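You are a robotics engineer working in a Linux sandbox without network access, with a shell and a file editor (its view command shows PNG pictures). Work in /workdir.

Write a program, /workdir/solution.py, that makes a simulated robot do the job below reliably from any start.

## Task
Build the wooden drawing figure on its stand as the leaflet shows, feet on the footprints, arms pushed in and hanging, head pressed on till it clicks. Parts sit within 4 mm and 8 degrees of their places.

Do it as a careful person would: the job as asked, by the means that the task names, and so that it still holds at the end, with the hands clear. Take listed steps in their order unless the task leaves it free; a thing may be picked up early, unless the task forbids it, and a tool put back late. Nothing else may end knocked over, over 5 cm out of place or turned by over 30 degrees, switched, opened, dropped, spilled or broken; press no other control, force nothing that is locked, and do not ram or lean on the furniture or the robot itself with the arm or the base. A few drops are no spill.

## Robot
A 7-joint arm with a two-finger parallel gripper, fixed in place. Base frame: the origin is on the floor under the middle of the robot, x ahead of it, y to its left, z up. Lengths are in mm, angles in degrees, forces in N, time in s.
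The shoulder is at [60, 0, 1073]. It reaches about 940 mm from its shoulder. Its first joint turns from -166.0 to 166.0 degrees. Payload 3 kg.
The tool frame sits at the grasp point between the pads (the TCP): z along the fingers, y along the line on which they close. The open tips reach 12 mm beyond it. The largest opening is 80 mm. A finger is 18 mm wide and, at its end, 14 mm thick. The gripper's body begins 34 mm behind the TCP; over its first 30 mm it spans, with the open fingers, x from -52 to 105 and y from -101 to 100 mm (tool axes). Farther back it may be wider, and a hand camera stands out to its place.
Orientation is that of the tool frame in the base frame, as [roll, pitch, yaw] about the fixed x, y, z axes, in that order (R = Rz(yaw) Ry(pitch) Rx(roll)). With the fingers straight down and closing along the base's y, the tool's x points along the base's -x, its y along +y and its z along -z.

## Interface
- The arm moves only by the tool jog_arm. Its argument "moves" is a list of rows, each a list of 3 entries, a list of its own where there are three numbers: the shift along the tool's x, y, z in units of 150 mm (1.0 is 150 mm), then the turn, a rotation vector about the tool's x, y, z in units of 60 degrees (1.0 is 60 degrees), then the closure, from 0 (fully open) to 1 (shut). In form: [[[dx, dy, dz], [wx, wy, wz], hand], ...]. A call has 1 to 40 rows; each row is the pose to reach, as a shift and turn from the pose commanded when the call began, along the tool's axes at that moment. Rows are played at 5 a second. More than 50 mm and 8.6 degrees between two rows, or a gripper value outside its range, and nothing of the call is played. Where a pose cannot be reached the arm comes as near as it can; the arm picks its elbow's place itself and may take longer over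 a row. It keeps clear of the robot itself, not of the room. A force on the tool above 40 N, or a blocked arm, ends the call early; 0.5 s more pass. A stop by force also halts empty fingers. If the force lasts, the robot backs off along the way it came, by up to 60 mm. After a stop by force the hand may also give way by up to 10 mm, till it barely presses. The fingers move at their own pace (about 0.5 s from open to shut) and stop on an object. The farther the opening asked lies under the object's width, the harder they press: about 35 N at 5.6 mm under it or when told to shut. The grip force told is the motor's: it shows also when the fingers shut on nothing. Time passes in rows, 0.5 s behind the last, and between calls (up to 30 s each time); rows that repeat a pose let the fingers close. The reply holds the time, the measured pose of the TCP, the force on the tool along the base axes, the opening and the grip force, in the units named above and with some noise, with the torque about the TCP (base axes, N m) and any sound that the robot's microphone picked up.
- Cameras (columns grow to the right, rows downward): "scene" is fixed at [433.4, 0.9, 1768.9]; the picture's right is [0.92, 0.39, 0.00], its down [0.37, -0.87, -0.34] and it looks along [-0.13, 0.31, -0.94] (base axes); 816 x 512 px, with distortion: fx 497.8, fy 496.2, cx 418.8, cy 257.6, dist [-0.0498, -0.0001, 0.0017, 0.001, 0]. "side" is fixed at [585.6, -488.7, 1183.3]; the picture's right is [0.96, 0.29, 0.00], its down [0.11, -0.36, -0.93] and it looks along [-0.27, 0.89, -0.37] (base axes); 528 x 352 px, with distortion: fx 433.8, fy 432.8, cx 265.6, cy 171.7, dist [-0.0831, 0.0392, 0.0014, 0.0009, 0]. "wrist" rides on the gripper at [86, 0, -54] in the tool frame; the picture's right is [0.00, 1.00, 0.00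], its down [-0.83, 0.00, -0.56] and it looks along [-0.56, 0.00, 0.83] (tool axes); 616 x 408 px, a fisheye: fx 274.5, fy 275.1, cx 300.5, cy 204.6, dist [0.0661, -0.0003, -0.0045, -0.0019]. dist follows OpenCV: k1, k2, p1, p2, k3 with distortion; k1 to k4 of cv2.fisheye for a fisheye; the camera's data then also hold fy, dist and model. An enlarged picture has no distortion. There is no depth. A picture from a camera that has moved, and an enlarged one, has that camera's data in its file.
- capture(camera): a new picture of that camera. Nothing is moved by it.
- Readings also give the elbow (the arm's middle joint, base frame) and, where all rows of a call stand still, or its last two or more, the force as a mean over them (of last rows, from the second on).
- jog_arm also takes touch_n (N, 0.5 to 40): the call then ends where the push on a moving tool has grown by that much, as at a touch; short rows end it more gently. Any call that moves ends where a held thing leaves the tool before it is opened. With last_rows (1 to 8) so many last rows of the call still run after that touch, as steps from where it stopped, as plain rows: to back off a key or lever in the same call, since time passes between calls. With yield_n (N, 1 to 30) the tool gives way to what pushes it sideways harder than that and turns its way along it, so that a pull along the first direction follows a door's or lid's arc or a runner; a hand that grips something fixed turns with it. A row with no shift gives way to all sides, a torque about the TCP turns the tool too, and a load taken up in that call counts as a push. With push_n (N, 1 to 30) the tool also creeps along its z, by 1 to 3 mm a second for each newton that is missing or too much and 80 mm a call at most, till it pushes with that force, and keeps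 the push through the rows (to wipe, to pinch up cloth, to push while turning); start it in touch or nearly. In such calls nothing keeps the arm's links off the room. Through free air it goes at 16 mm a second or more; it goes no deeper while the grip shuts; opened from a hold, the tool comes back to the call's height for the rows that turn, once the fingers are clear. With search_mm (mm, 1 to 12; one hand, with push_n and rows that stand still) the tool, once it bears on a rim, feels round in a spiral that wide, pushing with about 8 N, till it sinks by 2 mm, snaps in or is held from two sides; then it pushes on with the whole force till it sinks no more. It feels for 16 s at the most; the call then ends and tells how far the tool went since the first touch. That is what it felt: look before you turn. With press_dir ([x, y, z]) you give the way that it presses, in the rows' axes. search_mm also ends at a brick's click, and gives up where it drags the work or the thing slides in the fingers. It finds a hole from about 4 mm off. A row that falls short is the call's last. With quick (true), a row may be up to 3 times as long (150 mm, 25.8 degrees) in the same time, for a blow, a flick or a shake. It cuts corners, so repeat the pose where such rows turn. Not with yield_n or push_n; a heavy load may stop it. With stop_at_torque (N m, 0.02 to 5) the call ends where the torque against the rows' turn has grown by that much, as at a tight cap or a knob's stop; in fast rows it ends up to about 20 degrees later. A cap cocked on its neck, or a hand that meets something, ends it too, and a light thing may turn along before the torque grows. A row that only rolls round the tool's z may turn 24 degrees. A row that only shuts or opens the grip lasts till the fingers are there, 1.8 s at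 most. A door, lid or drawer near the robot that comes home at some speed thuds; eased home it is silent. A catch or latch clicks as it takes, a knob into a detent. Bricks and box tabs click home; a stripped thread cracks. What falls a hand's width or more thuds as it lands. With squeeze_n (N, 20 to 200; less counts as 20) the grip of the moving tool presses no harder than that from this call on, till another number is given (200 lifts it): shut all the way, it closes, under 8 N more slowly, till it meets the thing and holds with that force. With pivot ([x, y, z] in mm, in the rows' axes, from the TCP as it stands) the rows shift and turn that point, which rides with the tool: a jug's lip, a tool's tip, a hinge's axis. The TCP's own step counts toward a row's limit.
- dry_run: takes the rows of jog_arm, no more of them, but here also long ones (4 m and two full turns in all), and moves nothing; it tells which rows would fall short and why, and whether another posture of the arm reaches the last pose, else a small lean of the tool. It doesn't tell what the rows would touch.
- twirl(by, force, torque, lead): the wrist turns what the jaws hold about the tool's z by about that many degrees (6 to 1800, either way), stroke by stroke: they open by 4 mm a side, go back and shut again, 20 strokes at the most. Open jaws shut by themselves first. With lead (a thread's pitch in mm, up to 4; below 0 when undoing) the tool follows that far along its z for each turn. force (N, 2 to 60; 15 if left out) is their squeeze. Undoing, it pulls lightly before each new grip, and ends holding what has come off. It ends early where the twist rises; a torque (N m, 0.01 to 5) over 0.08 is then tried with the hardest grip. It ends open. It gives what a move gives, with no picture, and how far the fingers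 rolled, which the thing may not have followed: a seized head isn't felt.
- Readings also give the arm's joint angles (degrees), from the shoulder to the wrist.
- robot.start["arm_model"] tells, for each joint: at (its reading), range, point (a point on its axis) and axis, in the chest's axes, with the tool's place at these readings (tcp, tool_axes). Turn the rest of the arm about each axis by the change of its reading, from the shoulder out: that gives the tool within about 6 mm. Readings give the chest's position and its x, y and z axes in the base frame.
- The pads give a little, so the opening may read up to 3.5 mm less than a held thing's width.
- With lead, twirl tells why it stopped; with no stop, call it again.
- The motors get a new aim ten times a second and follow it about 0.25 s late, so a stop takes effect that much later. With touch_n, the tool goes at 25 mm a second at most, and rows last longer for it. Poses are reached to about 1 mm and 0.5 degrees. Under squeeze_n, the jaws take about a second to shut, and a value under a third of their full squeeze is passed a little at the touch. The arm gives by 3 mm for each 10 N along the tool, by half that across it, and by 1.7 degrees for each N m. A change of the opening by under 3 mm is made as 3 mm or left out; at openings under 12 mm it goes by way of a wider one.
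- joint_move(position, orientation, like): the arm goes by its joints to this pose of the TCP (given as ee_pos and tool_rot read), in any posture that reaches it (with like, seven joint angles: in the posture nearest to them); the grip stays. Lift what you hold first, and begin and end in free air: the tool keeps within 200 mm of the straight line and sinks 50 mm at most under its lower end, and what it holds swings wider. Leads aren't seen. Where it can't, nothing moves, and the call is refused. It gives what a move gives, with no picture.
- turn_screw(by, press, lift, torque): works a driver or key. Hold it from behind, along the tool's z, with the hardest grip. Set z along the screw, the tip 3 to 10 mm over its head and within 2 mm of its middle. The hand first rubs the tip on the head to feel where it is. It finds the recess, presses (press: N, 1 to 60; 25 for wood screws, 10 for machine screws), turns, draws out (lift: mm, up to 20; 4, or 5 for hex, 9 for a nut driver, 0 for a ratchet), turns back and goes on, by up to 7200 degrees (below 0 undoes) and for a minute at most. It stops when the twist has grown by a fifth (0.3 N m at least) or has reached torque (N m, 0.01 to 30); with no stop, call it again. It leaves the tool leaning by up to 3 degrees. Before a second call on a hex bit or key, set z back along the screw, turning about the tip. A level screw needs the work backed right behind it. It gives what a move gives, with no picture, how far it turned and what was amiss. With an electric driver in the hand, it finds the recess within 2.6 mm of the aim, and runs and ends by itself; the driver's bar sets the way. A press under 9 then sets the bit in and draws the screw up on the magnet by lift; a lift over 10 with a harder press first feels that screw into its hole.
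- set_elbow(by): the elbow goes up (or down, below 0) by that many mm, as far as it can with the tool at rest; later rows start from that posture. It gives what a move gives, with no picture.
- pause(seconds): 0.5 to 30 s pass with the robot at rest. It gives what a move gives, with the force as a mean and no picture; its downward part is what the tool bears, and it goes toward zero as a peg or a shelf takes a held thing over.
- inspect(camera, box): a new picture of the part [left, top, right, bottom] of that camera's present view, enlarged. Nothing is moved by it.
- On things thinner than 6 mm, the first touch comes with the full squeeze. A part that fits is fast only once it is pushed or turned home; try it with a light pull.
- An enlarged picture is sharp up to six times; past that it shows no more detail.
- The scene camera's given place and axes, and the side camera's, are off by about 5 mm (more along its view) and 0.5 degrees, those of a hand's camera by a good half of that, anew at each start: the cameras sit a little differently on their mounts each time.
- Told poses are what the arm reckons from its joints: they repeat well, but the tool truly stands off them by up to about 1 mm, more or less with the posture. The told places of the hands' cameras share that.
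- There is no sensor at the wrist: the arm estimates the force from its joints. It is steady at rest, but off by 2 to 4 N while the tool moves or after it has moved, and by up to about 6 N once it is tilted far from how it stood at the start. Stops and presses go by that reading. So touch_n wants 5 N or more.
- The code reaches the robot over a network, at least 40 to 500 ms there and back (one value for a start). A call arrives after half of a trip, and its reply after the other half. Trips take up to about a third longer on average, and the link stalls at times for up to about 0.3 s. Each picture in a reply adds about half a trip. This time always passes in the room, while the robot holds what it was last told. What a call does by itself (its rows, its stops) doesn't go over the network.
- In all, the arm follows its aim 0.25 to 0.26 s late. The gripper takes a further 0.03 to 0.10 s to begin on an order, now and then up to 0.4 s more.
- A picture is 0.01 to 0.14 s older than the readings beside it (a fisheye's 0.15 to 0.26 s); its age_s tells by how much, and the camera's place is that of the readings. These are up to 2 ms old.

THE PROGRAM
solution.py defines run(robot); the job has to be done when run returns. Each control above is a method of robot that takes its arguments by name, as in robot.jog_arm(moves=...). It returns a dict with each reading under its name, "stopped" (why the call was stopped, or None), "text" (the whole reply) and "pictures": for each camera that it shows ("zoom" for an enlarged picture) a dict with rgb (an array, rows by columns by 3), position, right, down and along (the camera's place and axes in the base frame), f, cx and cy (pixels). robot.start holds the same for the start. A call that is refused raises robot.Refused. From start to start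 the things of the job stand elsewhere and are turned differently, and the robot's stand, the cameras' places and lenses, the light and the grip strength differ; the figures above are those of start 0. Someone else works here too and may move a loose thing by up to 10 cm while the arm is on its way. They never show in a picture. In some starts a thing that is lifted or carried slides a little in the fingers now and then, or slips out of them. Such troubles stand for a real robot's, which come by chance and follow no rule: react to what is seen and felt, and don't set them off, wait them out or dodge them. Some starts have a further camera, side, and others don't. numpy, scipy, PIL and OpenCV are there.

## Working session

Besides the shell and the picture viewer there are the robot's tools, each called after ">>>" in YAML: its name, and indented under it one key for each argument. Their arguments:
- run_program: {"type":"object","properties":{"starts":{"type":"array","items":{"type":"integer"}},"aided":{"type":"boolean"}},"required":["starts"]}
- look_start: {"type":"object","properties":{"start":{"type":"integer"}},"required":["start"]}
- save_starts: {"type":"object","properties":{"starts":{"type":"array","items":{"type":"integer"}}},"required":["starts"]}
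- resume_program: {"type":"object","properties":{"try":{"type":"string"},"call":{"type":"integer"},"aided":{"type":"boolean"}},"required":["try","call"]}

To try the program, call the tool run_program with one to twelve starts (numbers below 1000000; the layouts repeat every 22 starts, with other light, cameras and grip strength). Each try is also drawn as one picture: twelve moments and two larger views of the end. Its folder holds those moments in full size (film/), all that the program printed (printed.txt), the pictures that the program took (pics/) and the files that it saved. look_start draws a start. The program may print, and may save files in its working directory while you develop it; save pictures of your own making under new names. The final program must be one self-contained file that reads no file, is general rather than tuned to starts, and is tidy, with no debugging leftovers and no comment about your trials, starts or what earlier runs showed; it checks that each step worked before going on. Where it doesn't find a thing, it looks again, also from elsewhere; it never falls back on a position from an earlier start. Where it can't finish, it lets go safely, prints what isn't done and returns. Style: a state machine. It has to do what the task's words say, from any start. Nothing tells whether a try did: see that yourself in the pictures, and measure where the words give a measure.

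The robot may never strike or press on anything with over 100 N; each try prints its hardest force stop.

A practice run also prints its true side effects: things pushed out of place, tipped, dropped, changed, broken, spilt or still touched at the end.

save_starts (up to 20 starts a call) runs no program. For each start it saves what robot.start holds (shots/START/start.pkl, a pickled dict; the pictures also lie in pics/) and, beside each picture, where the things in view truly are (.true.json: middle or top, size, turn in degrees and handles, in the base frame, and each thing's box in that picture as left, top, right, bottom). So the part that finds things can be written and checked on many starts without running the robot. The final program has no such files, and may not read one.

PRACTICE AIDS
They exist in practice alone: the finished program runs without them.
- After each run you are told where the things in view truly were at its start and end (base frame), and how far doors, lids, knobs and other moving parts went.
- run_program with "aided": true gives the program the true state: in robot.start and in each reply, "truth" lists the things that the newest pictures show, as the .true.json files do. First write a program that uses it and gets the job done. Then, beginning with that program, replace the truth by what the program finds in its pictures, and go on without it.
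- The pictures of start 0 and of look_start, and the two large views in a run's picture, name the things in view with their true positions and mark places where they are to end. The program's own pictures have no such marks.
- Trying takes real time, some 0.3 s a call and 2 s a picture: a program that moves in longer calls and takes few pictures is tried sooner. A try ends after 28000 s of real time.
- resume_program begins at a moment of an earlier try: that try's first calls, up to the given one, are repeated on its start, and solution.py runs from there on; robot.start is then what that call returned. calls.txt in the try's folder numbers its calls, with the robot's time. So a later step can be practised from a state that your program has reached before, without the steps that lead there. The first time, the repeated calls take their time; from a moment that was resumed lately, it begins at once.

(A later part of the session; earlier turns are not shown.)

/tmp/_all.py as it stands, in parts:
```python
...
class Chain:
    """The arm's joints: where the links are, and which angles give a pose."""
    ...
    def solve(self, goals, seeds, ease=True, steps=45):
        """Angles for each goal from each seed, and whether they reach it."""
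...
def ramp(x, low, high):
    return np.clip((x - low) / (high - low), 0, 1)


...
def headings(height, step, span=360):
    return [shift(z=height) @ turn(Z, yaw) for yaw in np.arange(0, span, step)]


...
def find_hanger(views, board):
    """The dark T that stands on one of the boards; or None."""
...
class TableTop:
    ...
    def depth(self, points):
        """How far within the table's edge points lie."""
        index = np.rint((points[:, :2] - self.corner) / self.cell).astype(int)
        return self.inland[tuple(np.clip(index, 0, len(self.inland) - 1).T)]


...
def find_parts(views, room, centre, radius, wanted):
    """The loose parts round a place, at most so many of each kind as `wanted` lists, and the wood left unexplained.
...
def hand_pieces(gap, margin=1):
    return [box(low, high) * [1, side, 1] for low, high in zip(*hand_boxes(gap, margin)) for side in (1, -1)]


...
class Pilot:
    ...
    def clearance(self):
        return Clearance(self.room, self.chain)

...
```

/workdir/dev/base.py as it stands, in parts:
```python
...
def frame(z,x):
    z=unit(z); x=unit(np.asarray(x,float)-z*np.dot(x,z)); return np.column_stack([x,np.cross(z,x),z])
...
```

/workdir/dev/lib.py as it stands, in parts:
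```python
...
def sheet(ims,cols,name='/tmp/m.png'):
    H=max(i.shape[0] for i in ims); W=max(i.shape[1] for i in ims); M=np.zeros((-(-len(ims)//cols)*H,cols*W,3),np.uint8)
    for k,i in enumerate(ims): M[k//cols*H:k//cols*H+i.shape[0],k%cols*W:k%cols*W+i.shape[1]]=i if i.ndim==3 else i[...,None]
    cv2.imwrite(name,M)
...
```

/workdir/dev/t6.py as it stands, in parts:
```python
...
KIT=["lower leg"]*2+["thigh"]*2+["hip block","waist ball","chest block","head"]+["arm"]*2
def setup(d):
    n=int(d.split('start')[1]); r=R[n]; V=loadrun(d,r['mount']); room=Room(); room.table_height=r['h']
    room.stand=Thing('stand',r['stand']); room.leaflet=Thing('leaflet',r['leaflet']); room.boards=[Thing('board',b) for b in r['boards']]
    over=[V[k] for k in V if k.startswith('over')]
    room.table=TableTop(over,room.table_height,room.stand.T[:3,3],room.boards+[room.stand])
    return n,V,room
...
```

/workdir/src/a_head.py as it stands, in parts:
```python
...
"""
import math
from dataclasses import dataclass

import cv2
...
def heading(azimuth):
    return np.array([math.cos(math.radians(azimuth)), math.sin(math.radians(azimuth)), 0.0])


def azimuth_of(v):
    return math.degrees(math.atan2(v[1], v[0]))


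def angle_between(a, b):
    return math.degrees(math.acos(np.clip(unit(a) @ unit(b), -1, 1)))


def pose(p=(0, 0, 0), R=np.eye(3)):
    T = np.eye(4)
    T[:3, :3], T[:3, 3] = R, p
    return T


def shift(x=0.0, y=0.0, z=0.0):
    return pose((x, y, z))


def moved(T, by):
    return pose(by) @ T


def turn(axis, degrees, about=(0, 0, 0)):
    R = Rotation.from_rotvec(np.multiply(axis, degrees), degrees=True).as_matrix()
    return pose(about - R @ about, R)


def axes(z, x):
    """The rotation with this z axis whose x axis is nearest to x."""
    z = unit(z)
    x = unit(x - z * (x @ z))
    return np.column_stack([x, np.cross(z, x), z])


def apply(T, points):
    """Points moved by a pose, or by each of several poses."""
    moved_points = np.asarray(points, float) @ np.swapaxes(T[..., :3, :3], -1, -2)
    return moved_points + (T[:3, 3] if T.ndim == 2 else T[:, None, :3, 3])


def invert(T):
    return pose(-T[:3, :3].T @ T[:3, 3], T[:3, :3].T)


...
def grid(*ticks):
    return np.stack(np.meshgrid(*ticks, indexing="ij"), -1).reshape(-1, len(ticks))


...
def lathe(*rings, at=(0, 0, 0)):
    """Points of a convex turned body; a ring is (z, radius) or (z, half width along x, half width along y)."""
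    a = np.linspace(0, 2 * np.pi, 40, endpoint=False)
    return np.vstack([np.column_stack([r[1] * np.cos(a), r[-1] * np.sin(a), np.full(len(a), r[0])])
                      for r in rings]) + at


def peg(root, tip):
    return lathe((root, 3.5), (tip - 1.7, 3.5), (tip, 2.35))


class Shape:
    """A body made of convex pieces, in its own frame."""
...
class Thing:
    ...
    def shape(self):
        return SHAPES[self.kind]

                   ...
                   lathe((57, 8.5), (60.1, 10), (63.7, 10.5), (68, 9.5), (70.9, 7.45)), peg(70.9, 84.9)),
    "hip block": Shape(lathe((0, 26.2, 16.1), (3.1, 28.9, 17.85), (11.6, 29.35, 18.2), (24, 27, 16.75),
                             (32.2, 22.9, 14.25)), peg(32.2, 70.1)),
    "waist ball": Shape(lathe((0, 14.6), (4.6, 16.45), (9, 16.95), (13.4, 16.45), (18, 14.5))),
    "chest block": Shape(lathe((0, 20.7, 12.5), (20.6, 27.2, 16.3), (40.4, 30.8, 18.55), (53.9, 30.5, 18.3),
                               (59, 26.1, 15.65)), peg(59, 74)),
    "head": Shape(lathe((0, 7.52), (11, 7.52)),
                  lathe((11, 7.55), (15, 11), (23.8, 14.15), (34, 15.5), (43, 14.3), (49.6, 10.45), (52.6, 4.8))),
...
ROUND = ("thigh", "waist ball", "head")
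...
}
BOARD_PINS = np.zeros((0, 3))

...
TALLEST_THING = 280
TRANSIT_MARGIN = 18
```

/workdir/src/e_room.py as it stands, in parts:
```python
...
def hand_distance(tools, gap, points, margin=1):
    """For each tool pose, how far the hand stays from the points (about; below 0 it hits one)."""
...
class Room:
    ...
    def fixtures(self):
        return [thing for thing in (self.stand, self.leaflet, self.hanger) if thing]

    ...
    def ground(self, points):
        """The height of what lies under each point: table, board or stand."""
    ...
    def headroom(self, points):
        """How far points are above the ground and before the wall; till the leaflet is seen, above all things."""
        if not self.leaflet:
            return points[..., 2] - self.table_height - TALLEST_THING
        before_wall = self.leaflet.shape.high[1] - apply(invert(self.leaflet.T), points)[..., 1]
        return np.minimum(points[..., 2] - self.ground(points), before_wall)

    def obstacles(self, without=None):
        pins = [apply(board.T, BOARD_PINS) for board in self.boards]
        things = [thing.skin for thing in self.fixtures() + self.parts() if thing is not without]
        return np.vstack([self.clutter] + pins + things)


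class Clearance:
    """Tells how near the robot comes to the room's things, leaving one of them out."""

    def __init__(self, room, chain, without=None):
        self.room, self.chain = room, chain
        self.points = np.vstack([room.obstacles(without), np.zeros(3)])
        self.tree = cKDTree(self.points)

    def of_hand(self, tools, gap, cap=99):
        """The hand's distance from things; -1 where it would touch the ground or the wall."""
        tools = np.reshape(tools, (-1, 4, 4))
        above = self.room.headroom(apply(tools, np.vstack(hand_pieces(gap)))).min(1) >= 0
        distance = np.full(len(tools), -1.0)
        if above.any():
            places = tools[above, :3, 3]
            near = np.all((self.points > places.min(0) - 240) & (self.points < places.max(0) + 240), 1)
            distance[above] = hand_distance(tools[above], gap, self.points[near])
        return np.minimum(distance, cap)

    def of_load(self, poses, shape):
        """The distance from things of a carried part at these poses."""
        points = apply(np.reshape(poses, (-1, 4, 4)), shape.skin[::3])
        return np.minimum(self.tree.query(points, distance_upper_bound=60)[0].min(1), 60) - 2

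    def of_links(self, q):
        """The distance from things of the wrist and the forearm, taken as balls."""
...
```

```bash
cd /workdir && python - <<'E'
s=open('src/a_head.py').read()
a=s.index('    "hip block": Shape('); b=s.index('    "waist ball": Shape(')
s=s[:a]+'''    "hip block": Shape(lathe((0, 26, 16.1), (2.8, 28.9, 17.9), (12, 29.35, 18.2), (25.7, 26.6, 16.5),
                             (34, 21.2, 13.1)), peg(34, 70)),
'''+s[b:]
a=s.index('    "chest block": Shape('); b=s.index('    "head": Shape(')
s=s[:a]+'''    "chest block": Shape(lathe((0, 19.8, 11.9), (18, 26.6, 16), (38.8, 30.9, 18.55), (54, 30.6, 18.35),
                               (62, 22, 13.2)), peg(62, 74)),
'''+s[b:]
s=s.replace("BOARD_PINS = np.zeros((0, 3))","BOARD_PINS = np.vstack([lathe((3, 3), (9, 3), at=(x, y, 0))[::10] for x, y in ((-3, 14), (75, 23), (-8, -86), (71, -81))])")
open('src/a_head.py','w').write(s)
E
cat dev/e7.py dev/e8.py dev/e10.py
```

```text
S=pose([385.09,359.22,763.9])@turn(Z,-31.7)
def run(robot):
    a=Q(robot); built=[]
    def job(kind,part,g,gap,goal,travel,H,under,gapv=25):
        G=part@g; P=goal@g; sh=SHAPES[kind]
        a.to(up(a.T,max(0,H-a.T[2,3]))); a.jm(up(G,H-G[2,3])); a.grip(gap); a.to(up(G,50))
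        v1=a.look(apply(part,sh.corners)); a.to(up(G,10),step=20); v2=a.look(apply(part,sh.corners))
        f=fit_pose([v1,v2],sh.pieces,part,doubt((4,4,.7),(.2,.2,5)),(4,2,1,.5,.5)); print(kind,'pre',(invert(part)@f.T)[:3,3],round(f.support,2))
        a.exact(f.T@g,step=10); hold0=invert(a.at)@f.T; a.grip(0); 
        a.to(up(G,H-G[2,3])); a.jm(up(P,H-P[2,3])); 
        vs=[]; holds=[]
        for h,dx in ((gapv+25,20),(gapv,0)):
            a.to(up(P,travel+h)@shift(dx)); held=a.at@hold0
            tp=np.vstack([np.vstack(t.pieces) for t in under]) if under else apply(S,np.vstack(FOOTPRINTS))
            tp=tp[tp[:,2]>goal[2,3]-70]
            v=a.look(np.vstack([apply(held,sh.corners),tp]))
            f=fit_pose([v],sh.pieces,held,doubt((1.5,3,1.),(2,2,5),a.at[:3,:3]),(4,2,1,.5,.5)); hold=invert(a.at)@f.T
            print('   hold',hold[:3,3],'was',hold0[:3,3],rotation_vector(hold[:3,:3]@hold0[:3,:3].T),round(f.support,2))
            v.covered|=v.silhouette(Thing(kind,f.T).pieces,3); vs.append(v)
        if under:
            fs=[fit_pose(vs,t.shape.pieces,t.T,doubt((3,3,.7),(2,2,3)),(3,1.5,.7,.5,.5),hidden=[v.covered|v.silhouette([p for o in built if o is not t and (o.T[2,3]>t.T[2,3]+5 or (abs(o.T[2,3]-t.T[2,3])<5 and np.linalg.norm(o.middle-v.T[:3,3])<np.linalg.norm(t.middle-v.T[:3,3]))) for p in o.pieces],3) for v in vs]) for t in under]
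            offs=[]
            for t,ft in zip(under,fs):
                tip=[0,0,t.shape.high[2]]; offs.append(apply(ft.T,tip)-apply(t.T,tip)); print('   target',t.kind,offs[-1],rotation_vector(ft.T[:3,:3]@t.T[:3,:3].T),round(ft.support,2),ft.seen)
            goal2=pose(np.mean(offs,0))@goal; bodies=[Thing(t.kind,ft.T).pieces for t,ft in zip(under,fs)]
        else:
            ft=fit_pose(vs,FOOTPRINTS,S,doubt((3,3,.7),(.1,.1,1)),(3,1.5,.7,.5,.5),colour=cream,hidden=[v.covered|v.silhouette([p for o in built for p in o.pieces],3) for v in vs])
            goal2=ft.T@invert(S)@goal; print('   target',goal2[:3,3]-goal[:3,3],round(ft.support,2),ft.seen); bodies=[[apply(ft.T,p) for p in FOOTPRINTS]]
        a.save(v,[Thing(kind,f.T).pieces]+bodies)
        P=goal2@invert(hold)
        a.exact(up(P,travel+8),step=10); a.exact(up(P,travel+2),step=3); print('   hover err',a.at[:3,3]-up(P,travel+2)[:3,3])
        a.exact(up(P,-3),step=2,touch_n=7); a.say('   seat'); miss=a.at[:3,3]-P[:3,3]; print('   miss',miss)
        if miss[2]>3:
            a.still(3,push_n=8,search_mm=4); a.say('   search'); print(a.last['text'][-400:]); print('   miss',a.at[:3,3]-P[:3,3])
        a.grip(gap); a.to(up(a.T,40)); t=Thing(kind,goal); v=a.look(np.vstack(t.pieces)); a.tell(); built.append(t); return t
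    I=np.eye(4)
    s1=job('lower leg',pose([176.24,591.76,750.5])@turn(Z,89.4),down([0,0,69],180),45,S@shift(-17,0,0),20,950,[])
    s2=job('lower leg',pose([185.6,705.3,750.5])@turn(Z,-113),down([0,0,69],0),45,S@shift(17,0,0),20,950,[])
    t1=job('thigh',pose([117.5,538.9,750.5]),down([0,0,54],180),45,S@shift(-17,0,84),16,1000,[s1])
    t2=job('thigh',pose([86.5,737,750.5])@turn(Z,180),down([0,0,54],0),45,S@shift(17,0,84),16,1000,[s2])
    h=job('hip block',pose([637.15,151.75,750.5])@turn(Z,-63.9),down([0,0,46],-90),30,S@shift(0,0,155),14,1040,[t1,t2])
    w=job('waist ball',pose([133.9,460.16,750.5])@turn(Z,180),down([0,0,12],0),55,S@shift(0,0,187.2),38,1070,[h])
    c=job('chest block',pose([593.7,48.9,750.5])@turn(Z,-36),down([0,0,44],0),60,S@shift(0,0,205.2),20,1110,[h],35)
S=pose([385.09,359.22,763.9])@turn(Z,-31.7)
def run(robot):
    a=Q(robot,MODEL); a.hand=1-45/80; built=[Thing('lower leg',S@shift(x,0,0)) for x in(-17,17)]+[Thing('thigh',S@shift(x,0,84)) for x in(-17,17)]; t1,t2=built[2:]
    def job(kind,part,g,gap,goal,travel,H,under,gapv=25):
        G=part@g; P=goal@g; sh=SHAPES[kind]
        a.to(up(a.T,max(0,H-a.T[2,3]))); a.jm(up(G,H-G[2,3])); a.grip(gap); a.to(up(G,50))
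        v1=a.look(apply(part,sh.corners)); a.to(up(G,10),step=20); v2=a.look(apply(part,sh.corners))
        f=fit_pose([v1,v2],sh.pieces,part,doubt((4,4,.7),(.2,.2,5)),(4,2,1,.5,.5)); print(kind,'pre',(invert(part)@f.T)[:3,3],round(f.support,2))
        a.exact(f.T@g,step=10); hold0=invert(a.at)@f.T; a.grip(0); 
        a.to(up(G,H-G[2,3])); a.jm(up(P,H-P[2,3])); 
        vs=[]; holds=[]
        for h,dx in ((gapv+25,20),(gapv,0)):
            a.to(up(P,travel+h)@shift(dx)); held=a.at@hold0
            tp=np.vstack([np.vstack(t.pieces) for t in under]) if under else apply(S,np.vstack(FOOTPRINTS))
            tp=tp[tp[:,2]>goal[2,3]-70]
            v=a.look(np.vstack([apply(held,sh.corners),tp]))
            f=fit_pose([v],sh.pieces,held,doubt((1.5,3,1.),(2,2,5),a.at[:3,:3]),(4,2,1,.5,.5)); hold=invert(a.at)@f.T
            print('   hold',hold[:3,3],'was',hold0[:3,3],rotation_vector(hold[:3,:3]@hold0[:3,:3].T),round(f.support,2))
            v.covered|=v.silhouette(Thing(kind,f.T).pieces,3); vs.append(v)
        if under:
            fs=[fit_pose(vs,t.shape.pieces,t.T,doubt((3,3,.7),(2,2,3)),(3,1.5,.7,.5,.5),hidden=[v.covered|v.silhouette([p for o in built if o is not t and (o.T[2,3]>t.T[2,3]+5 or (abs(o.T[2,3]-t.T[2,3])<5 and np.linalg.norm(o.middle-v.T[:3,3])<np.linalg.norm(t.middle-v.T[:3,3]))) for p in o.pieces],3) for v in vs]) for t in under]
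            offs=[]
            for t,ft in zip(under,fs):
                tip=[0,0,t.shape.high[2]]; offs.append(apply(ft.T,tip)-apply(t.T,tip)); print('   target',t.kind,offs[-1],rotation_vector(ft.T[:3,:3]@t.T[:3,:3].T),round(ft.support,2),ft.seen)
            goal2=pose(np.mean(offs,0))@goal; bodies=[Thing(t.kind,ft.T).pieces for t,ft in zip(under,fs)]
        else:
            ft=fit_pose(vs,FOOTPRINTS,S,doubt((3,3,.7),(.1,.1,1)),(3,1.5,.7,.5,.5),colour=cream,hidden=[v.covered|v.silhouette([p for o in built for p in o.pieces],3) for v in vs])
            goal2=ft.T@invert(S)@goal; print('   target',goal2[:3,3]-goal[:3,3],round(ft.support,2),ft.seen); bodies=[[apply(ft.T,p) for p in FOOTPRINTS]]
        a.save(v,[Thing(kind,f.T).pieces]+bodies)
        P=goal2@invert(hold)
        a.exact(up(P,travel+8),step=10); a.exact(up(P,travel+2),step=3); print('   hover err',a.at[:3,3]-up(P,travel+2)[:3,3])
        a.exact(up(P,-3),step=2,touch_n=7); a.say('   seat'); miss=a.at[:3,3]-P[:3,3]; print('   miss',miss)
        if miss[2]>3:
            a.still(3,push_n=8,search_mm=4); a.say('   search'); print(a.last['text'][-400:]); print('   miss',a.at[:3,3]-P[:3,3])
        a.grip(gap); a.to(up(a.T,40)); t=Thing(kind,goal); v=a.look(np.vstack(t.pieces)); a.tell(); built.append(t); return t
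    I=np.eye(4)
    h=job('hip block',pose([637.15,151.75,750.5])@turn(Z,-63.9),down([0,0,46],0),30,S@shift(0,0,155),14,1040,[t1,t2])
    w=job('waist ball',pose([133.9,460.16,750.5])@turn(Z,180),down([0,0,12],0),55,S@shift(0,0,187.2),38,1070,[h])
    c=job('chest block',pose([593.7,48.9,750.5])@turn(Z,-36),down([0,0,44],0),60,S@shift(0,0,205.2),20,1110,[h],35)
S=pose([385.09,359.22,763.9])@turn(Z,-31.7)
def run(robot):
    a=Q(robot,MODEL); a.hand=1-50/80
    chest=Thing('chest block',S@shift(0,0,207)); sh=SHAPES['arm']
    part=pose([540.75,179.48,761.15],axes(np.array([0.66,0.75,0.02]),np.array([-0.72,0.65,-0.25])))
    ax=part[:3,2]; G=pose(apply(part,[0,0,-64])+[0,0,4.5],axes(-Z,-ax)); g=invert(part)@G
    a.to(up(a.T,60)); a.jm(up(G,330)); a.grip(35); a.to(up(G,120)@shift(-30)); v1=a.look(apply(part,sh.corners)); a.to(up(G,50)); v2=a.look(apply(part,sh.corners))
    f=fit_pose([v1,v2],sh.pieces,part,doubt(4,5),(4,2,1,.5,.5)); print('pre',(invert(part)@f.T)[:3,3],rotation_vector((invert(part)@f.T)[:3,:3]),round(f.support,2)); a.save(v2,[Thing('arm',f.T).pieces])
    a.exact(pose(apply(f.T,[0,0,-64])+[0,0,4.5],G[:3,:3]),step=10); hold0=invert(a.at)@f.T; a.grip(0); a.say('grip')
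    goal=S@shift(41.5,0,253.5)@turn(Z,180)@turn(X,90); P=goal@g; out=S[:3,0]
    a.to(up(G,350)); a.jm(up(pose(out*70)@P,70)); vs=[]
    for d,h in ((70,10),(25,0)):
        a.to(pose(out*d+Z*h)@P); held=a.at@hold0
        v=a.look(np.vstack([apply(held,sh.corners),apply(chest.T,chest.shape.corners)]))
        f=fit_pose([v],sh.pieces,held,doubt((2,2,2),(4,4,4),a.at[:3,:3]),(4,2,1,.5,.5)); hold=invert(a.at)@f.T
        print('   hold',hold[:3,3],'was',hold0[:3,3],rotation_vector(hold[:3,:3]@hold0[:3,:3].T),round(f.support,2))
        v.covered|=v.silhouette(Thing('arm',f.T).pieces,3); vs.append(v)
    ft=fit_pose(vs,chest.shape.pieces,chest.T,doubt((3,3,1),(2,2,3)),(3,1.5,.7,.5,.5)); print('target',(invert(chest.T)@ft.T)[:3,3],rotation_vector((invert(chest.T)@ft.T)[:3,:3]),ft.support,ft.seen)
    for v in vs: a.save(v,[Thing('arm',v.told@invert(vs[-1].told)@f.T).pieces,Thing('chest block',ft.T).pieces])
    P=ft.T@invert(chest.T)@goal@invert(hold)
    a.exact(pose(out*24)@P,step=10); a.exact(pose(out*19)@P,step=3)
    for h in (16,13,10,7,4,2,0,-2,-4):
        a.to(pose(out*h)@P,step=2); F=np.array(a.last['contact_force'])@S[:3,:3]; a.say('h%d %s F %s'%(h,(a.at[:3,3]-P[:3,3])@S[:3,:3],F))
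        if h in (10,2,-4): v=a.look(np.vstack([apply(a.at@hold,box((-11,-11,-30),(27,11,11))),apply(chest.T,chest.shape.corners)])); a.save(v,[]); tell2(a)
        if 'heard' in a.last or F[0]>8: break
    sideshot(a,S[:3,3]+[0,0,220],140); tell2(a)
```

```bash
cd /workdir && ls runs/003_start0/pics runs/009_start0/pics | head -60 | tr '\n' ' '; ls /tmp/*.png | head -40
```

```text
runs/003_start0/pics: 000_scene.json 000_scene.png 000_side.json 000_side.png 000_wrist.json 000_wrist.png 003_wrist.json 003_wrist.png 004_zoom.json 004_zoom.png  runs/009_start0/pics: 000_scene.json 000_scene.png 000_side.json 000_side.png 000_wrist.json 000_wrist.png 012_zoom.json 012_zoom.png 020_zoom.json 020_zoom.png 032_zoom.json 032_zoom.png 040_zoom.json 040_zoom.png 053_zoom.json 053_zoom.png 060_zoom.json 060_zoom.png 073_zoom.json 073_zoom.png 080_zoom.json 080_zoom.png 092_zoom.json 092_zoom.png 100_zoom.json 100_zoom.png 112_zoom.json 112_zoom.png 120_zoom.json 120_zoom.png 132_zoom.json 132_zoom.png 138_zoom.json 138_zoom.png 139_zoom.json 139_zoom.png /tmp/a.png
/tmp/ar0.png
/tmp/ar1.png
/tmp/ar2.png
/tmp/ar3.png
/tmp/ar4.png
/tmp/ar5.png
/tmp/b.png
/tmp/c.png
/tmp/ch0.png
/tmp/ch1.png
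/tmp/ch2.png
/tmp/ch3.png
/tmp/ch4.png
/tmp/ch5.png
/tmp/ch6.png
/tmp/d.png
/tmp/hd0.png
/tmp/hd1.png
/tmp/hd2.png
/tmp/hd3.png
/tmp/hd4.png
/tmp/hd5.png
/tmp/hd6.png
/tmp/hp0.png
/tmp/hp1.png
/tmp/hp2.png
/tmp/hp3.png
/tmp/m.png
/tmp/m0.png
/tmp/m1.png
/tmp/m2.png
/tmp/sh0.png
/tmp/sh1.png
/tmp/sh2.png
/tmp/sh3.png
/tmp/sh4.png
/tmp/sh5.png
/tmp/sh6.png
/tmp/sh7.png
```

```bash
cd /workdir && python - <<'E'
s=open('src/a_head.py').read()
s=s.replace("import math\nfrom dataclasses import dataclass\n","import copy\nimport math\nfrom dataclasses import dataclass\n")
s=s.replace('''BOARD_PINS = np.vstack([lathe((3, 3), (9, 3), at=(x, y, 0))[::10] for x, y in ((-3, 14), (75, 23), (-8, -86), (71, -81))])
''','''# Where a part may be gripped: the height on its axis, its width there, the headings of the jaws round the axis
# (none: any; at 0 they close along y), and a cost.
GRIP_SITES = {
    "lower leg": [(69, 21, (), 0), (56, 21.5, (), 0.1), (42, 19.5, (), 0.5), (93, 7, (), 1.5)],
    "thigh": [(52, 25, (), 0), (43, 25.5, (), 0), (28, 24.5, (), 0.4), (79, 7, (), 1.5)],
    "hip block": [(47, 7, (), 0), (58, 7, (), 0.3), (16, 37, (0, 180), 0.4), (14, 59, (90, 270), 1)],
    "waist ball": [(9, 34, (), 0)],
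    "chest block": [(44, 37, (0, 180), 0), (44, 62, (90, 270), 0.6), (32, 37, (0, 180), 0.5), (69, 7, (), 2)],
    "head": [(33, 31, (), 0)],
    "arm": [(-30, 17, (), 0.3), (-44, 16, (), 0), (-55, 14.5, (), 0), (-66, 13.5, (), 0), (-76, 13.5, (), 0.15),
            (-88, 12.5, (), 0.5), (-100, 11, (), 1.2)],
}
BOARD_PINS = np.vstack([lathe((3, 3), (9, 3), at=(x, y, 0))[::10]
                        for x, y in ((-3, 14), (75, 23), (-8, -86), (71, -81))])


@dataclass(eq=False)
class Slot:
    """A place in the figure: its pose on the stand, the slots whose pegs or holes take it, and the way in."""
    name: str
    kind: str
    T: np.ndarray
    carriers: tuple
    travel: float

    @property
    def axis(self):
        """The direction in which the part comes off, in its own frame."""
        return -X if self.kind == "arm" else Z


SIDES = {"right": -1, "left": 1}
STEPS = [
    [Slot(f"{side} lower leg", "lower leg", shift(17 * s), (), 20) for side, s in SIDES.items()],
    [Slot(f"{side} thigh", "thigh", shift(17 * s, 0, 84), (f"{side} lower leg",), 16) for side, s in SIDES.items()],
    [Slot("hip block", "hip block", shift(z=155), ("right thigh", "left thigh"), 14)],
    [Slot("waist ball", "waist ball", shift(z=189), ("hip block",), 36)],
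    [Slot("chest block", "chest block", shift(z=207), ("hip block",), 18)],
    [Slot("head", "head", shift(z=269), ("chest block",), 12)],
    [Slot(f"{side} arm", "arm", shift(42 * s, 0, 253.5) @ turn(Z, 90 + 90 * s), ("chest block",), 16)
     for side, s in SIDES.items()],
]
SLOTS = {slot.name: slot for step in STEPS for slot in step}
''')
s=s.replace("TRANSIT_MARGIN = 18\n","TRANSIT_MARGIN = 18\nRELEASE_PLAY = 8\n")
open('src/a_head.py','w').write(s)

s=open('src/e_room.py').read()
s=s.replace('''    def obstacles(self, without=None):
        pins = [apply(board.T, BOARD_PINS) for board in self.boards]
        things = [thing.skin for thing in self.fixtures() + self.parts() if thing is not without]
        return np.vstack([self.clutter] + pins + things)
''','''    def obstacles(self, without=None):
        pins = [apply(board.T, BOARD_PINS) for board in self.boards
                if not self.hanger or np.linalg.norm(self.hanger.T[:3, 3] - board.T[:3, 3]) > 200]
        things = [thing.skin for thing in self.fixtures() + self.parts() if thing is not without]
        return np.vstack([self.clutter] + pins + things)

    def drawn(self, name):
        """A slot's pose as the leaflet shows it."""
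        return self.stand.T @ SLOTS[name].T

    def seat(self, slot):
        """A slot's pose on its carriers as they were last seen."""
        T = self.drawn(slot.name)
        if not slot.carriers:
            return T
        if slot.kind == "arm":
            return self.built["chest block"].T @ invert(self.drawn("chest block")) @ T
        tips = [Z * self.built[name].shape.high[2] for name in slot.carriers]
        seen = np.array([apply(self.built[name].T, tip) for name, tip in zip(slot.carriers, tips)])
        drawn = np.array([apply(self.drawn(name), tip) for name, tip in zip(slot.carriers, tips)])
        twist = azimuth_of((seen[-1] - seen[0]) @ T[:3, :3]) if len(tips) > 1 else 0
        return moved(T @ turn(Z, twist), np.mean(seen - drawn, 0))

    def with_built(self, part, slot):
        """The room as it will be once this loose part is in that slot."""
        room = copy.copy(self)
        room.loose = [other for other in self.loose if other is not part]
        room.built = {**self.built, slot.name: Thing(slot.kind, self.seat(slot))}
        return room
''')
open('src/e_room.py','w').write(s)
E
cat > src/g_plan.py <<'E'


# ---------------------------------------------------------------------------------------------------- planning

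@dataclass(eq=False)
class Grip:
    """A way to take a part: the tool's pose in the part's frame, the width held, the opening and the posture."""
    T: np.ndarray
    width: float
    opening: float
    cost: float
    q: np.ndarray = None


@dataclass(eq=False)
class Goal:
    """Where a part is to go: into a slot, turned by `spin` about its peg, or (with no slot) to rest at T."""
    T: np.ndarray
    cost: float
    slot: Slot = None
    spin: float = 0
    standoff: float = 50

    @property
    def out(self):
        return self.T[:3, :3] @ self.slot.axis if self.slot else Z


@dataclass(eq=False)
class Plan:
    part: Thing
    grip: Grip
    goal: Goal
    q: np.ndarray
    cost: float
    exit: list = ()


def lean_of(tools):
    return np.degrees(np.arccos(np.clip(-tools[..., 2, 2], -1, 1)))


def backed(tools, distance):
    return tools @ shift(z=-distance)


def line(start, end, step=8):
    """The poses on a straight way, with the end's attitude."""
    way = (start - end)[:3, 3]
    return np.array([moved(end, way * share) for share in np.linspace(1, 0, int(np.linalg.norm(way) / step) + 2)])


def slot_goals(room, slot):
    """The ways in which a part can go into a slot. An arm is best let go when it nearly hangs."""
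    if slot.kind == "arm":
        spins = {spin: abs(spin) / 40 for spin in (0, *(s * a for a in (10, 17, 25, 35, 45, 60, 75, 90) for s in (1, -1)))}
    else:
        spins = dict.fromkeys(range(0, 360, 15 if slot.kind in ROUND else 360 if slot.kind == "lower leg" else 180), 0)
    seat = room.seat(slot)
    top = max([part.corners[:, 2].max() for part in room.built.values()] + [seat[2, 3] + slot.travel])
    standoff = 70 if slot.kind == "arm" else top - seat[2, 3] + 35
    return [Goal(seat @ turn(slot.axis, spin), cost, slot, spin, standoff) for spin, cost in spins.items()]


def rest_goals(room, part):
    """Free, level places to put a part down, best standing, else the way it lay."""
    spots = np.column_stack([grid(*[np.arange(-600, 601, 25)] * 2) + room.stand.T[:2, 3], np.zeros(49 ** 2)])
    spots[:, 2] = room.ground(spots)
    reach = part.shape.radius if part.kind == "arm" else 40
    level = np.ptp(room.ground(spots[:, None] + lathe((0, reach))[::5]), axis=1) < 1
    spots = spots[level & (room.table.depth(spots) > 80) & (room.headroom(spots + 200 * Z) > 190)]
    space = cKDTree(room.obstacles(part)[:, :2]).query(spots[:, :2])[0]
    merit = np.minimum(space, 140) - 0.1 * np.linalg.norm(spots - part.middle, axis=1)
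    merit[space < reach + 15] = -np.inf
    attitudes = [(part.T[:3, :3], 1.5)] + [(np.eye(3), 0)] * (part.kind not in ("head", "arm"))
    goals = []
    while len(goals) < 60 and np.isfinite(merit).any():
        spot = spots[merit.argmax()]
        for R, cost in attitudes:
            T = pose(R=R)
            T = moved(T, -np.r_[apply(T, part.shape.middle)[:2], apply(T, part.shape.corners)[:, 2].min()])
            goals += [Goal(moved(H @ T, spot), cost + (140 - merit.max()) / 50) for H in headings(0, 30)]
        merit[np.linalg.norm(spots - spot, axis=1) < 90] = -np.inf
    return goals


class Planner:
    """Chooses how to grip a part so that the hand is clear of all things both where it takes it and where it goes."""

    def __init__(self, room, chain, part):
        self.room, self.chain, self.part = room, chain, part
        self.clearance = Clearance(room, chain, without=part)

    def price(self, ways, comfort):
        """The cost and the posture for candidates whose hand passes these (tool poses, gaps); the first is the end."""
        space = np.full(len(ways[0][0]), 99.0)
        for tools, gaps in ways:
            for gap in np.unique(gaps):
                rows = (gaps == gap) & (space >= 0)
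                if rows.any():
                    space[rows] = np.minimum(space[rows], self.clearance.of_hand(tools[rows], gap))
        cost, postures = np.full(len(space), np.inf), np.zeros((len(space), 7))
        rows = np.flatnonzero(space >= 0)
        if len(rows):
            q, strain = self.chain.postures(ways[0][0][rows])
            for tools, _ in ways[::2]:
                passed, reached = self.chain.solve(tools[rows], q, ease=False, steps=10)
                roomy = np.minimum(passed - self.chain.low, self.chain.high - passed).min(1) > 7
                strain[~reached | ~roomy | (self.clearance.of_links(passed) < 5)] = np.inf
            cost[rows], postures[rows] = 0.3 * strain + ramp(space[rows], comfort, 0) ** 2, q
        return cost, postures

    def candidates(self):
        """All grips with about level jaws, from above or from the side, the cheapest first."""
        part, grips = self.part, []
        leans, depths = np.arange(-130, 131, 10), (3, 5.5, 8)
        tips = np.array([turn(Y, lean) @ pose(R=axes(-Z, X)) @ shift(z=-depth) for lean in leans for depth in depths])
        shallow = np.tile([0.05, 0, 0.25], len(leans))
        end_on = 0.5 * ramp(np.abs(np.repeat(leans, len(depths)) + 58), 35, 15)
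        for height, width, spins, site_cost in GRIP_SITES[part.kind]:
            for spin in spins or azimuth_of(part.T[2, :3]) + np.arange(0, 360, 15):
                poses = shift(z=height) @ turn(Z, spin) @ tips
                tools = part.T @ poses
                roll = np.abs(tools[:, 2, 1])
                costs = site_cost + shallow + end_on + (lean_of(tools) / 60) ** 2 + 2 * roll
                for i in np.flatnonzero((roll < 0.4) & (lean_of(tools) < 95)):
                    grips += [Grip(poses[i], width, width + play, costs[i] + cost) for play, cost in ((16, 0), (9, 0.5))]
        return sorted(grips, key=lambda grip: grip.cost)

    def suits(self, grip):
        """Whether the hand meets the part with its pads alone."""
        way, skin = np.array([backed(grip.T, back) for back in (0, 12, 25)]), self.part.shape.skin
        return (hand_distance(way, grip.width + RELEASE_PLAY, skin, 0.6).min() >= 0
                and hand_distance(grip.T, grip.width + 1.5, skin, 0)[0] >= 0)

    def grips(self, enough=70):
        """Grips that the hand can get to."""
        candidates, found = self.candidates(), []
        for first in range(0, len(candidates), 150):
            batch = [grip for grip in candidates[first:first + 150]
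                     if self.clearance.of_hand(self.part.T @ grip.T, grip.opening)[0] >= 0 and self.suits(grip)]
            if batch:
                tools, gaps = self.part.T @ np.array([g.T for g in batch]), np.array([g.opening for g in batch])
                costs, postures = self.price([(backed(tools, back), gaps) for back in (0, 20, 45, 80, 120)], 14)
                found += [Grip(grip.T, grip.width, grip.opening, grip.cost + cost, q)
                          for grip, cost, q in zip(batch, costs, postures) if np.isfinite(cost)]
            if len(found) >= enough:
                break
        return found

    def placings(self, grips, goals, enough=25):
        """Plans that take the part with one of the grips to one of the goals, the cheapest first."""
        pairs = [(grip, goal) for grip in grips for goal in goals]
        if not pairs:
            return []
        tools = np.array([goal.T @ grip.T for grip, goal in pairs])
        costs = np.array([grip.cost + goal.cost for grip, goal in pairs]) + (lean_of(tools) / 70) ** 2
        order = [i for i in np.argsort(costs) if lean_of(tools[i]) < 100]
        plans = []
        for first in range(0, len(order), 100):
            rows = order[first:first + 100]
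            ends, widths = tools[rows], np.array([pairs[i][0].width for i in rows])
            lifts = np.array([pose(pairs[i][1].out * pairs[i][1].standoff) - np.eye(4) for i in rows])
            ways = [(backed(ends, back), widths + RELEASE_PLAY) for back in (0, 20, 45, 60, 80)]
            ways += [(ends + lifts * share, widths) for share in (0.12, 0.3, 0.6, 1)]
            plans += [Plan(self.part, *pairs[i], q, costs[i] + cost)
                      for i, cost, q in zip(rows, *self.price(ways, 5)) if np.isfinite(cost)]
            if len(plans) >= enough:
                break
        return sorted(plans, key=lambda plan: plan.cost)

    def exit(self, grip):
        """Shifts that take the gripped part from its place into free air, round what is above it; or None."""
        start, hold = self.part.T @ grip.T, invert(grip.T)
        least = min(2, self.clearance.of_load(self.part.T, self.part.shape)[0] - 1)
        asides = [0 * X] + [heading(azimuth) * far for far in (40, 90) for azimuth in range(0, 360, 45)]
        for aside in asides:
            corners = [0 * Z, 20 * Z, 20 * Z + aside]
            way = np.concatenate([line(moved(start, a), moved(start, b)) for a, b in zip(corners, corners[1:])])
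            rise = np.array([moved(way[-1], Z * z) for z in range(30, 181, 10)])
            tools = np.concatenate([way, rise])
            hand = self.clearance.of_hand(tools, grip.width)
            load = self.clearance.of_load(tools @ hold, self.part.shape)
            if hand.min() >= 0 and load.min() >= least:
                tight = np.flatnonzero(np.minimum(hand, load)[len(way):] < TRANSIT_MARGIN)
                return corners[1:] * bool(aside.any()) + [corners[-1] + Z * (40 + 10 * max(tight, default=-1))]
        return None

    def carry(self, grips, goals):
        """The cheapest plan that lifts the part and takes it to one of the goals; or None."""
        exits = {}
        for plan in self.placings(grips, goals):
            if plan.grip not in exits:
                exits[plan.grip] = self.exit(plan.grip)
            if exits[plan.grip]:
                plan.exit = exits[plan.grip]
                return plan
        return None


def plan_step(room, chain, slots, look_ahead=True):
    """The plan for the next of these slots; of a pair, the one that also leaves a good way for the other part."""
    parts = [part for part in room.loose if part.kind == slots[0].kind]
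    options = []
    for part in parts:
        planner = Planner(room, chain, part)
        grips = planner.grips()
        options += [plan for plan in (planner.carry(grips, slot_goals(room, slot)) for slot in slots) if plan]
    if look_ahead and len(slots) > 1 and len(parts) > 1:
        for plan in options:
            others = [slot for slot in slots if slot is not plan.goal.slot]
            second = plan_step(room.with_built(plan.part, plan.goal.slot), chain, others, False)
            plan.cost += second.cost if second else 20
    return min(options, key=lambda plan: plan.cost, default=None)


def plan_detour(room, chain, kind):
    """A plan that puts a part of this kind, or else one that is in its way, where it is easier to take; or None."""
    wanted = [part for part in room.loose if part.kind == kind]
    distances = {part: min(np.linalg.norm(part.middle - other.middle) for other in wanted) for part in room.loose}
    for part in sorted(room.loose, key=distances.get):
        if distances[part] < 140:
            planner = Planner(room, chain, part)
            plan = planner.carry(planner.grips(25), rest_goals(room, part))
            if plan:
                return plan
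    return None
E
cd dev && cat > t12.py <<'E'
from t6 import *
import os
def rooms():
    if os.path.exists('/tmp/rooms2.pkl'): return pickle.load(open('/tmp/rooms2.pkl','rb'))
    out={}
    for d in RUNS:
        n,V,room=setup(d); room.boards.sort(key=lambda b:apply(invert(room.leaflet.T),b.T[:3,3])[0])
        for b in room.boards:
            if b.T[:3,0]@room.leaflet.T[:3,0]<0: b.T=b.T@turn(Z,180)
        for z in (1,0):
            views=[V[k] for k in V if k.startswith('zone%d'%z)]; b=room.boards[z]; room.hanger=find_hanger(views,b) or room.hanger
            room.loose+=find_parts(views,room,b.T[:3,3],290,KIT)[0]
        for p in room.loose:
            if angle_between(p.T[:3,2],Z)<(13 if p.kind=='waist ball' else 5): p.T=pose(np.r_[p.T[:2,3],room.ground(p.T[None,:3,3])],axes(Z,p.T[:3,0]))
        out[n]=room
    pickle.dump(out,open('/tmp/rooms2.pkl','wb')); return out
def describe(plan,room):
    G=plan.part.T@plan.grip.T; P=plan.goal.T@plan.grip.T; S=room.stand.T
    return '%-15s tilt %3.0f cost %5.2f | tcp z %5.1f lean %3.0f open %.0f/%.0f | pick lean %2.0f | place lean %2.0f from %4.0f cam %s spin %d | exit %s'%(plan.goal.slot.name if plan.goal.slot else 'REST '+plan.part.kind,angle_between(plan.part.T[:3,2],Z),plan.cost,plan.grip.T[2,3],angle_between(plan.grip.T[:3,2],-Z),plan.grip.width,plan.grip.opening,lean_of(G),lean_of(P),azimuth_of(-P[:3,2]@S[:3,:3]),'up' if P[2,0]>0.05 else 'down' if P[2,0]<-.05 else '-',plan.goal.spin,np.round(plan.exit[-1]) if len(plan.exit) else '')
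if __name__=='__main__':
  for n,room in rooms().items():
    if sys.argv[1:] and str(n) not in sys.argv[1:]: continue
    chain=Chain(pickle.load(open(f'../shots/{n}/start.pkl','rb'))); print('== start',n)
    for step in STEPS:
        while (slots:=[s for s in step if s.name not in room.built]):
            t=time.time(); plan=plan_step(room,chain,slots)
            if not plan:
                plan=plan_detour(room,chain,slots[0].kind); print('   NO PLAN',slots[0].name,plan and describe(plan,room))
                room=room.with_built([p for p in room.loose if p.kind==slots[0].kind][0],slots[0]); continue
            print('  ',describe(plan,room),'t %.1f'%(time.time()-t)); room=room.with_built(plan.part,plan.goal.slot)
    for name in ('left arm','right arm'):
        t=time.time(); pl=Planner(room,chain,room.built[name]); ps=pl.placings(pl.grips(20),[Goal(room.drawn(name),0,SLOTS[name],0,0)]); print('   trim',ps and describe(ps[0],room),'t %.1f'%(time.time()-t))
E
time python t12.py 1 4
```

```text
== start 1
   left lower leg  tilt   0 cost  0.10 | tcp z  74.4 lean  10 open 21/37 | pick lean 10 | place lean 10 from  -75 cam down spin 0 | exit [ 0.  0. 50.] t 12.0
   right lower leg tilt   0 cost  0.05 | tcp z  74.4 lean  10 open 21/37 | pick lean 10 | place lean 10 from  180 cam up spin 0 | exit [ 0.  0. 50.] t 2.3
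   left thigh      tilt   0 cost  0.77 | tcp z  57.5 lean   0 open 25/41 | pick lean  0 | place lean  0 from  141 cam - spin 255 | exit [ 0.  0. 50.] t 5.3
   right thigh     tilt   0 cost  0.77 | tcp z  57.5 lean   0 open 25/41 | pick lean  0 | place lean  0 from  141 cam - spin 120 | exit [ 0.  0. 50.] t 0.6
   hip block       tilt   0 cost  0.00 | tcp z  52.5 lean   0 open 7/23 | pick lean  0 | place lean  0 from  141 cam - spin 0 | exit [ 0.  0. 50.] t 1.3
   waist ball      tilt   0 cost  0.00 | tcp z  14.5 lean   0 open 34/50 | pick lean  0 | place lean  0 from  141 cam - spin 225 | exit [ 0.  0. 50.] t 0.9
   chest block     tilt   0 cost  0.00 | tcp z  49.5 lean   0 open 37/53 | pick lean  0 | place lean  0 from  141 cam - spin 0 | exit [ 0.  0. 50.] t 0.9
   head            tilt  73 cost  2.85 | tcp z  34.4 lean  80 open 31/40 | pick lean 16 | place lean 80 from   14 cam down spin 30 | exit [ 0.  0. 50.] t 0.7
   NO PLAN right arm None
   NO PLAN left arm None
   trim left arm        tilt   0 cost  1.88 | tcp z -25.8 lean  40 open 17/33 | pick lean 40 | place lean 40 from   -6 cam down spin 0 | exit  t 13.1
   trim right arm       tilt   0 cost  2.69 | tcp z -41.2 lean  60 open 16/32 | pick lean 60 | place lean 60 from  174 cam up spin 0 | exit  t 24.1
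== start 4
   left lower leg  tilt  89 cost  2.05 | tcp z  71.7 lean  70 open 21/37 | pick lean 19 | place lean 70 from  179 cam up spin 0 | exit [ 0.  0. 50.] t 6.3
   right lower leg tilt   0 cost  0.05 | tcp z  74.4 lean  10 open 21/37 | pick lean 10 | place lean 10 from  165 cam up spin 0 | exit [ 0.  0. 50.] t 0.8
   left thigh      tilt   0 cost  0.80 | tcp z  57.5 lean   0 open 25/41 | pick lean  0 | place lean  0 from   32 cam - spin 180 | exit [ 0.  0. 50.] t 5.0
   right thigh     tilt   0 cost  0.77 | tcp z  57.5 lean   0 open 25/41 | pick lean  0 | place lean  0 from   36 cam - spin 300 | exit [ 0.  0. 50.] t 0.6
   hip block       tilt   0 cost  0.00 | tcp z  52.5 lean   0 open 7/23 | pick lean  0 | place lean  0 from   36 cam - spin 180 | exit [ 0.  0. 50.] t 1.0
   waist ball      tilt   0 cost  0.00 | tcp z  14.5 lean   0 open 34/50 | pick lean  0 | place lean  0 from   36 cam - spin 195 | exit [ 0.  0. 50.] t 0.9
   chest block     tilt   0 cost  2.39 | tcp z  77.0 lean   0 open 7/23 | pick lean  0 | place lean  0 from   36 cam - spin 0 | exit [ 0.  0. 70.] t 4.3
   NO PLAN head None
   left arm        tilt  88 cost 21.75 | tcp z -42.6 lean  80 open 16/32 | pick lean  8 | place lean 48 from  -62 cam down spin -35 | exit [ 0.  0. 50.] t 6.9
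   NO PLAN right arm None
   trim left arm        tilt   0 cost  1.79 | tcp z -25.8 lean  40 open 17/33 | pick lean 40 | place lean 40 from    5 cam down spin 0 | exit  t 12.3
   trim right arm       tilt   0 cost  2.68 | tcp z -41.2 lean  60 open 16/32 | pick lean 60 | place lean 60 from -175 cam up spin 0 | exit  t 21.2
real	2m51.506s
user	2m51.692s
sys	0m0.456s
```

```bash
cd /workdir/dev && cat > t13.py <<'E'
from t12 import *
import collections
RM=rooms()
def upto(n,kind):
    room=RM[n]
    for step in STEPS:
        if step[0].kind==kind: break
        for s in step: room=room.with_built([p for p in room.loose if p.kind==s.kind][0],s)
    return room,Chain(pickle.load(open(f'../shots/{n}/start.pkl','rb')))
if __name__=='__main__':
  for n,kind in ((1,'arm'),(4,'head'),(1,'head')):
    room,chain=upto(n,kind)
    for part in [p for p in room.loose if p.kind==kind]:
        pl=Planner(room,chain,part); C=pl.candidates(); print(n,kind,'low',(part.corners[:,2]-room.ground(part.corners)).min().round(1),'cands',len(C),'site h',[(apply(part.T,[0,0,s[0]])[2]-room.ground(part.T[None,:3,3])[0]).round(1) for s in GRIP_SITES[kind]])
        cnt=collections.Counter()
        for g in C:
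            tool=part.T@g.T
            if room.headroom(apply(tool,np.vstack(hand_pieces(g.opening)))).min()<0: cnt['ground']+=1
            elif pl.clearance.of_hand(tool,g.opening)[0]<0: cnt['things']+=1
            elif not pl.suits(g): cnt['suits']+=1
            else: cnt['ok']+=1
        G=pl.grips(); print('   ',dict(cnt),'grips',len(G),[(round(g.T[2,3]),round(angle_between(g.T[:3,2],-Z))) for g in G[:12]])
E
python t13.py
```

```text
1 arm low -1.0 cands 3528 site h [np.float64(11.1), np.float64(10.5), np.float64(10.0), np.float64(9.5), np.float64(9.0), np.float64(8.5), np.float64(8.0)]
    {'things': 192, 'ground': 3336} grips 0 []
1 arm low -0.4 cands 3528 site h [np.float64(11.5), np.float64(10.9), np.float64(10.4), np.float64(9.9), np.float64(9.5), np.float64(9.0), np.float64(8.4)]
    {'things': 264, 'ground': 3264} grips 0 []
4 head low -2.7 cands 564 site h [np.float64(13.3)]
    {'things': 76, 'ground': 488} grips 0 []
1 head low -0.8 cands 576 site h [np.float64(16.3)]
    {'things': 68, 'ok': 46, 'ground': 462} grips 1 [(34, 80)]
```

```bash
cd /workdir/dev && cat > t14.py <<'E'
from t13 import *
ims=[]
for n,kind in ((1,'arm'),(4,'head'),(1,'head'),(4,'arm')):
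    room,chain=upto(n,kind); B=room.boards[1].T; im=np.full((500,500,3),255,np.uint8)
    def px(P): u=apply(invert(B),P)[:,:2]*[1,-1]*1.2+250; return u.astype(np.int32)
    for t in room.boards+room.fixtures()+room.parts():
        for p in t.pieces: cv2.polylines(im,[cv2.convexHull(px(p))],True,(0,0,0))
    for part in [p for p in room.loose if p.kind==kind]:
        pl=Planner(room,chain,part); cnt=collections.Counter(); best=(-99,None)
        for g in pl.candidates():
            tool=part.T@g.T
            if room.headroom(apply(tool,np.vstack(hand_pieces(g.opening)))).min()<0: continue
            ds={t.kind:hand_distance(tool,g.opening,t.skin)[0] for t in room.fixtures()+room.parts() if t is not part}
            for k,v in ds.items(): cnt[k]+=v<0
            if min(ds.values())>best[0]: best=(min(ds.values()),tool,g)
        print(n,kind,{k:int(v) for k,v in cnt.items() if v},best[0],best[2].T[2,3],lean_of(best[1]))
        for p in hand_pieces(best[2].opening): cv2.polylines(im,[cv2.convexHull(px(apply(best[1],p)))],True,(0,0,255))
    ims.append(im)
sheet(ims,4)
E
python t14.py
```

```text
1 arm {'hanger': 192, 'arm': 6} -7.381574630737305 -24.857699122507686 37.42374031276932
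1 arm {'leaflet': 12, 'hanger': 264, 'arm': 6} -17.306961059570312 -100.0 15.197559266721274
4 head {'leaflet': 2, 'hanger': 76} -6.222736358642578 39.92820323027551 45.34282001427672
1 head {'hanger': 68, 'arm': 12} 34.30497741699219 27.857699122507686 57.39202268750394
4 arm {} 29.19640350341797 -42.61081457866456 8.217223930708556
4 arm {'hanger': 76} -5.5779571533203125 -30.0 1.3175128709503872
```

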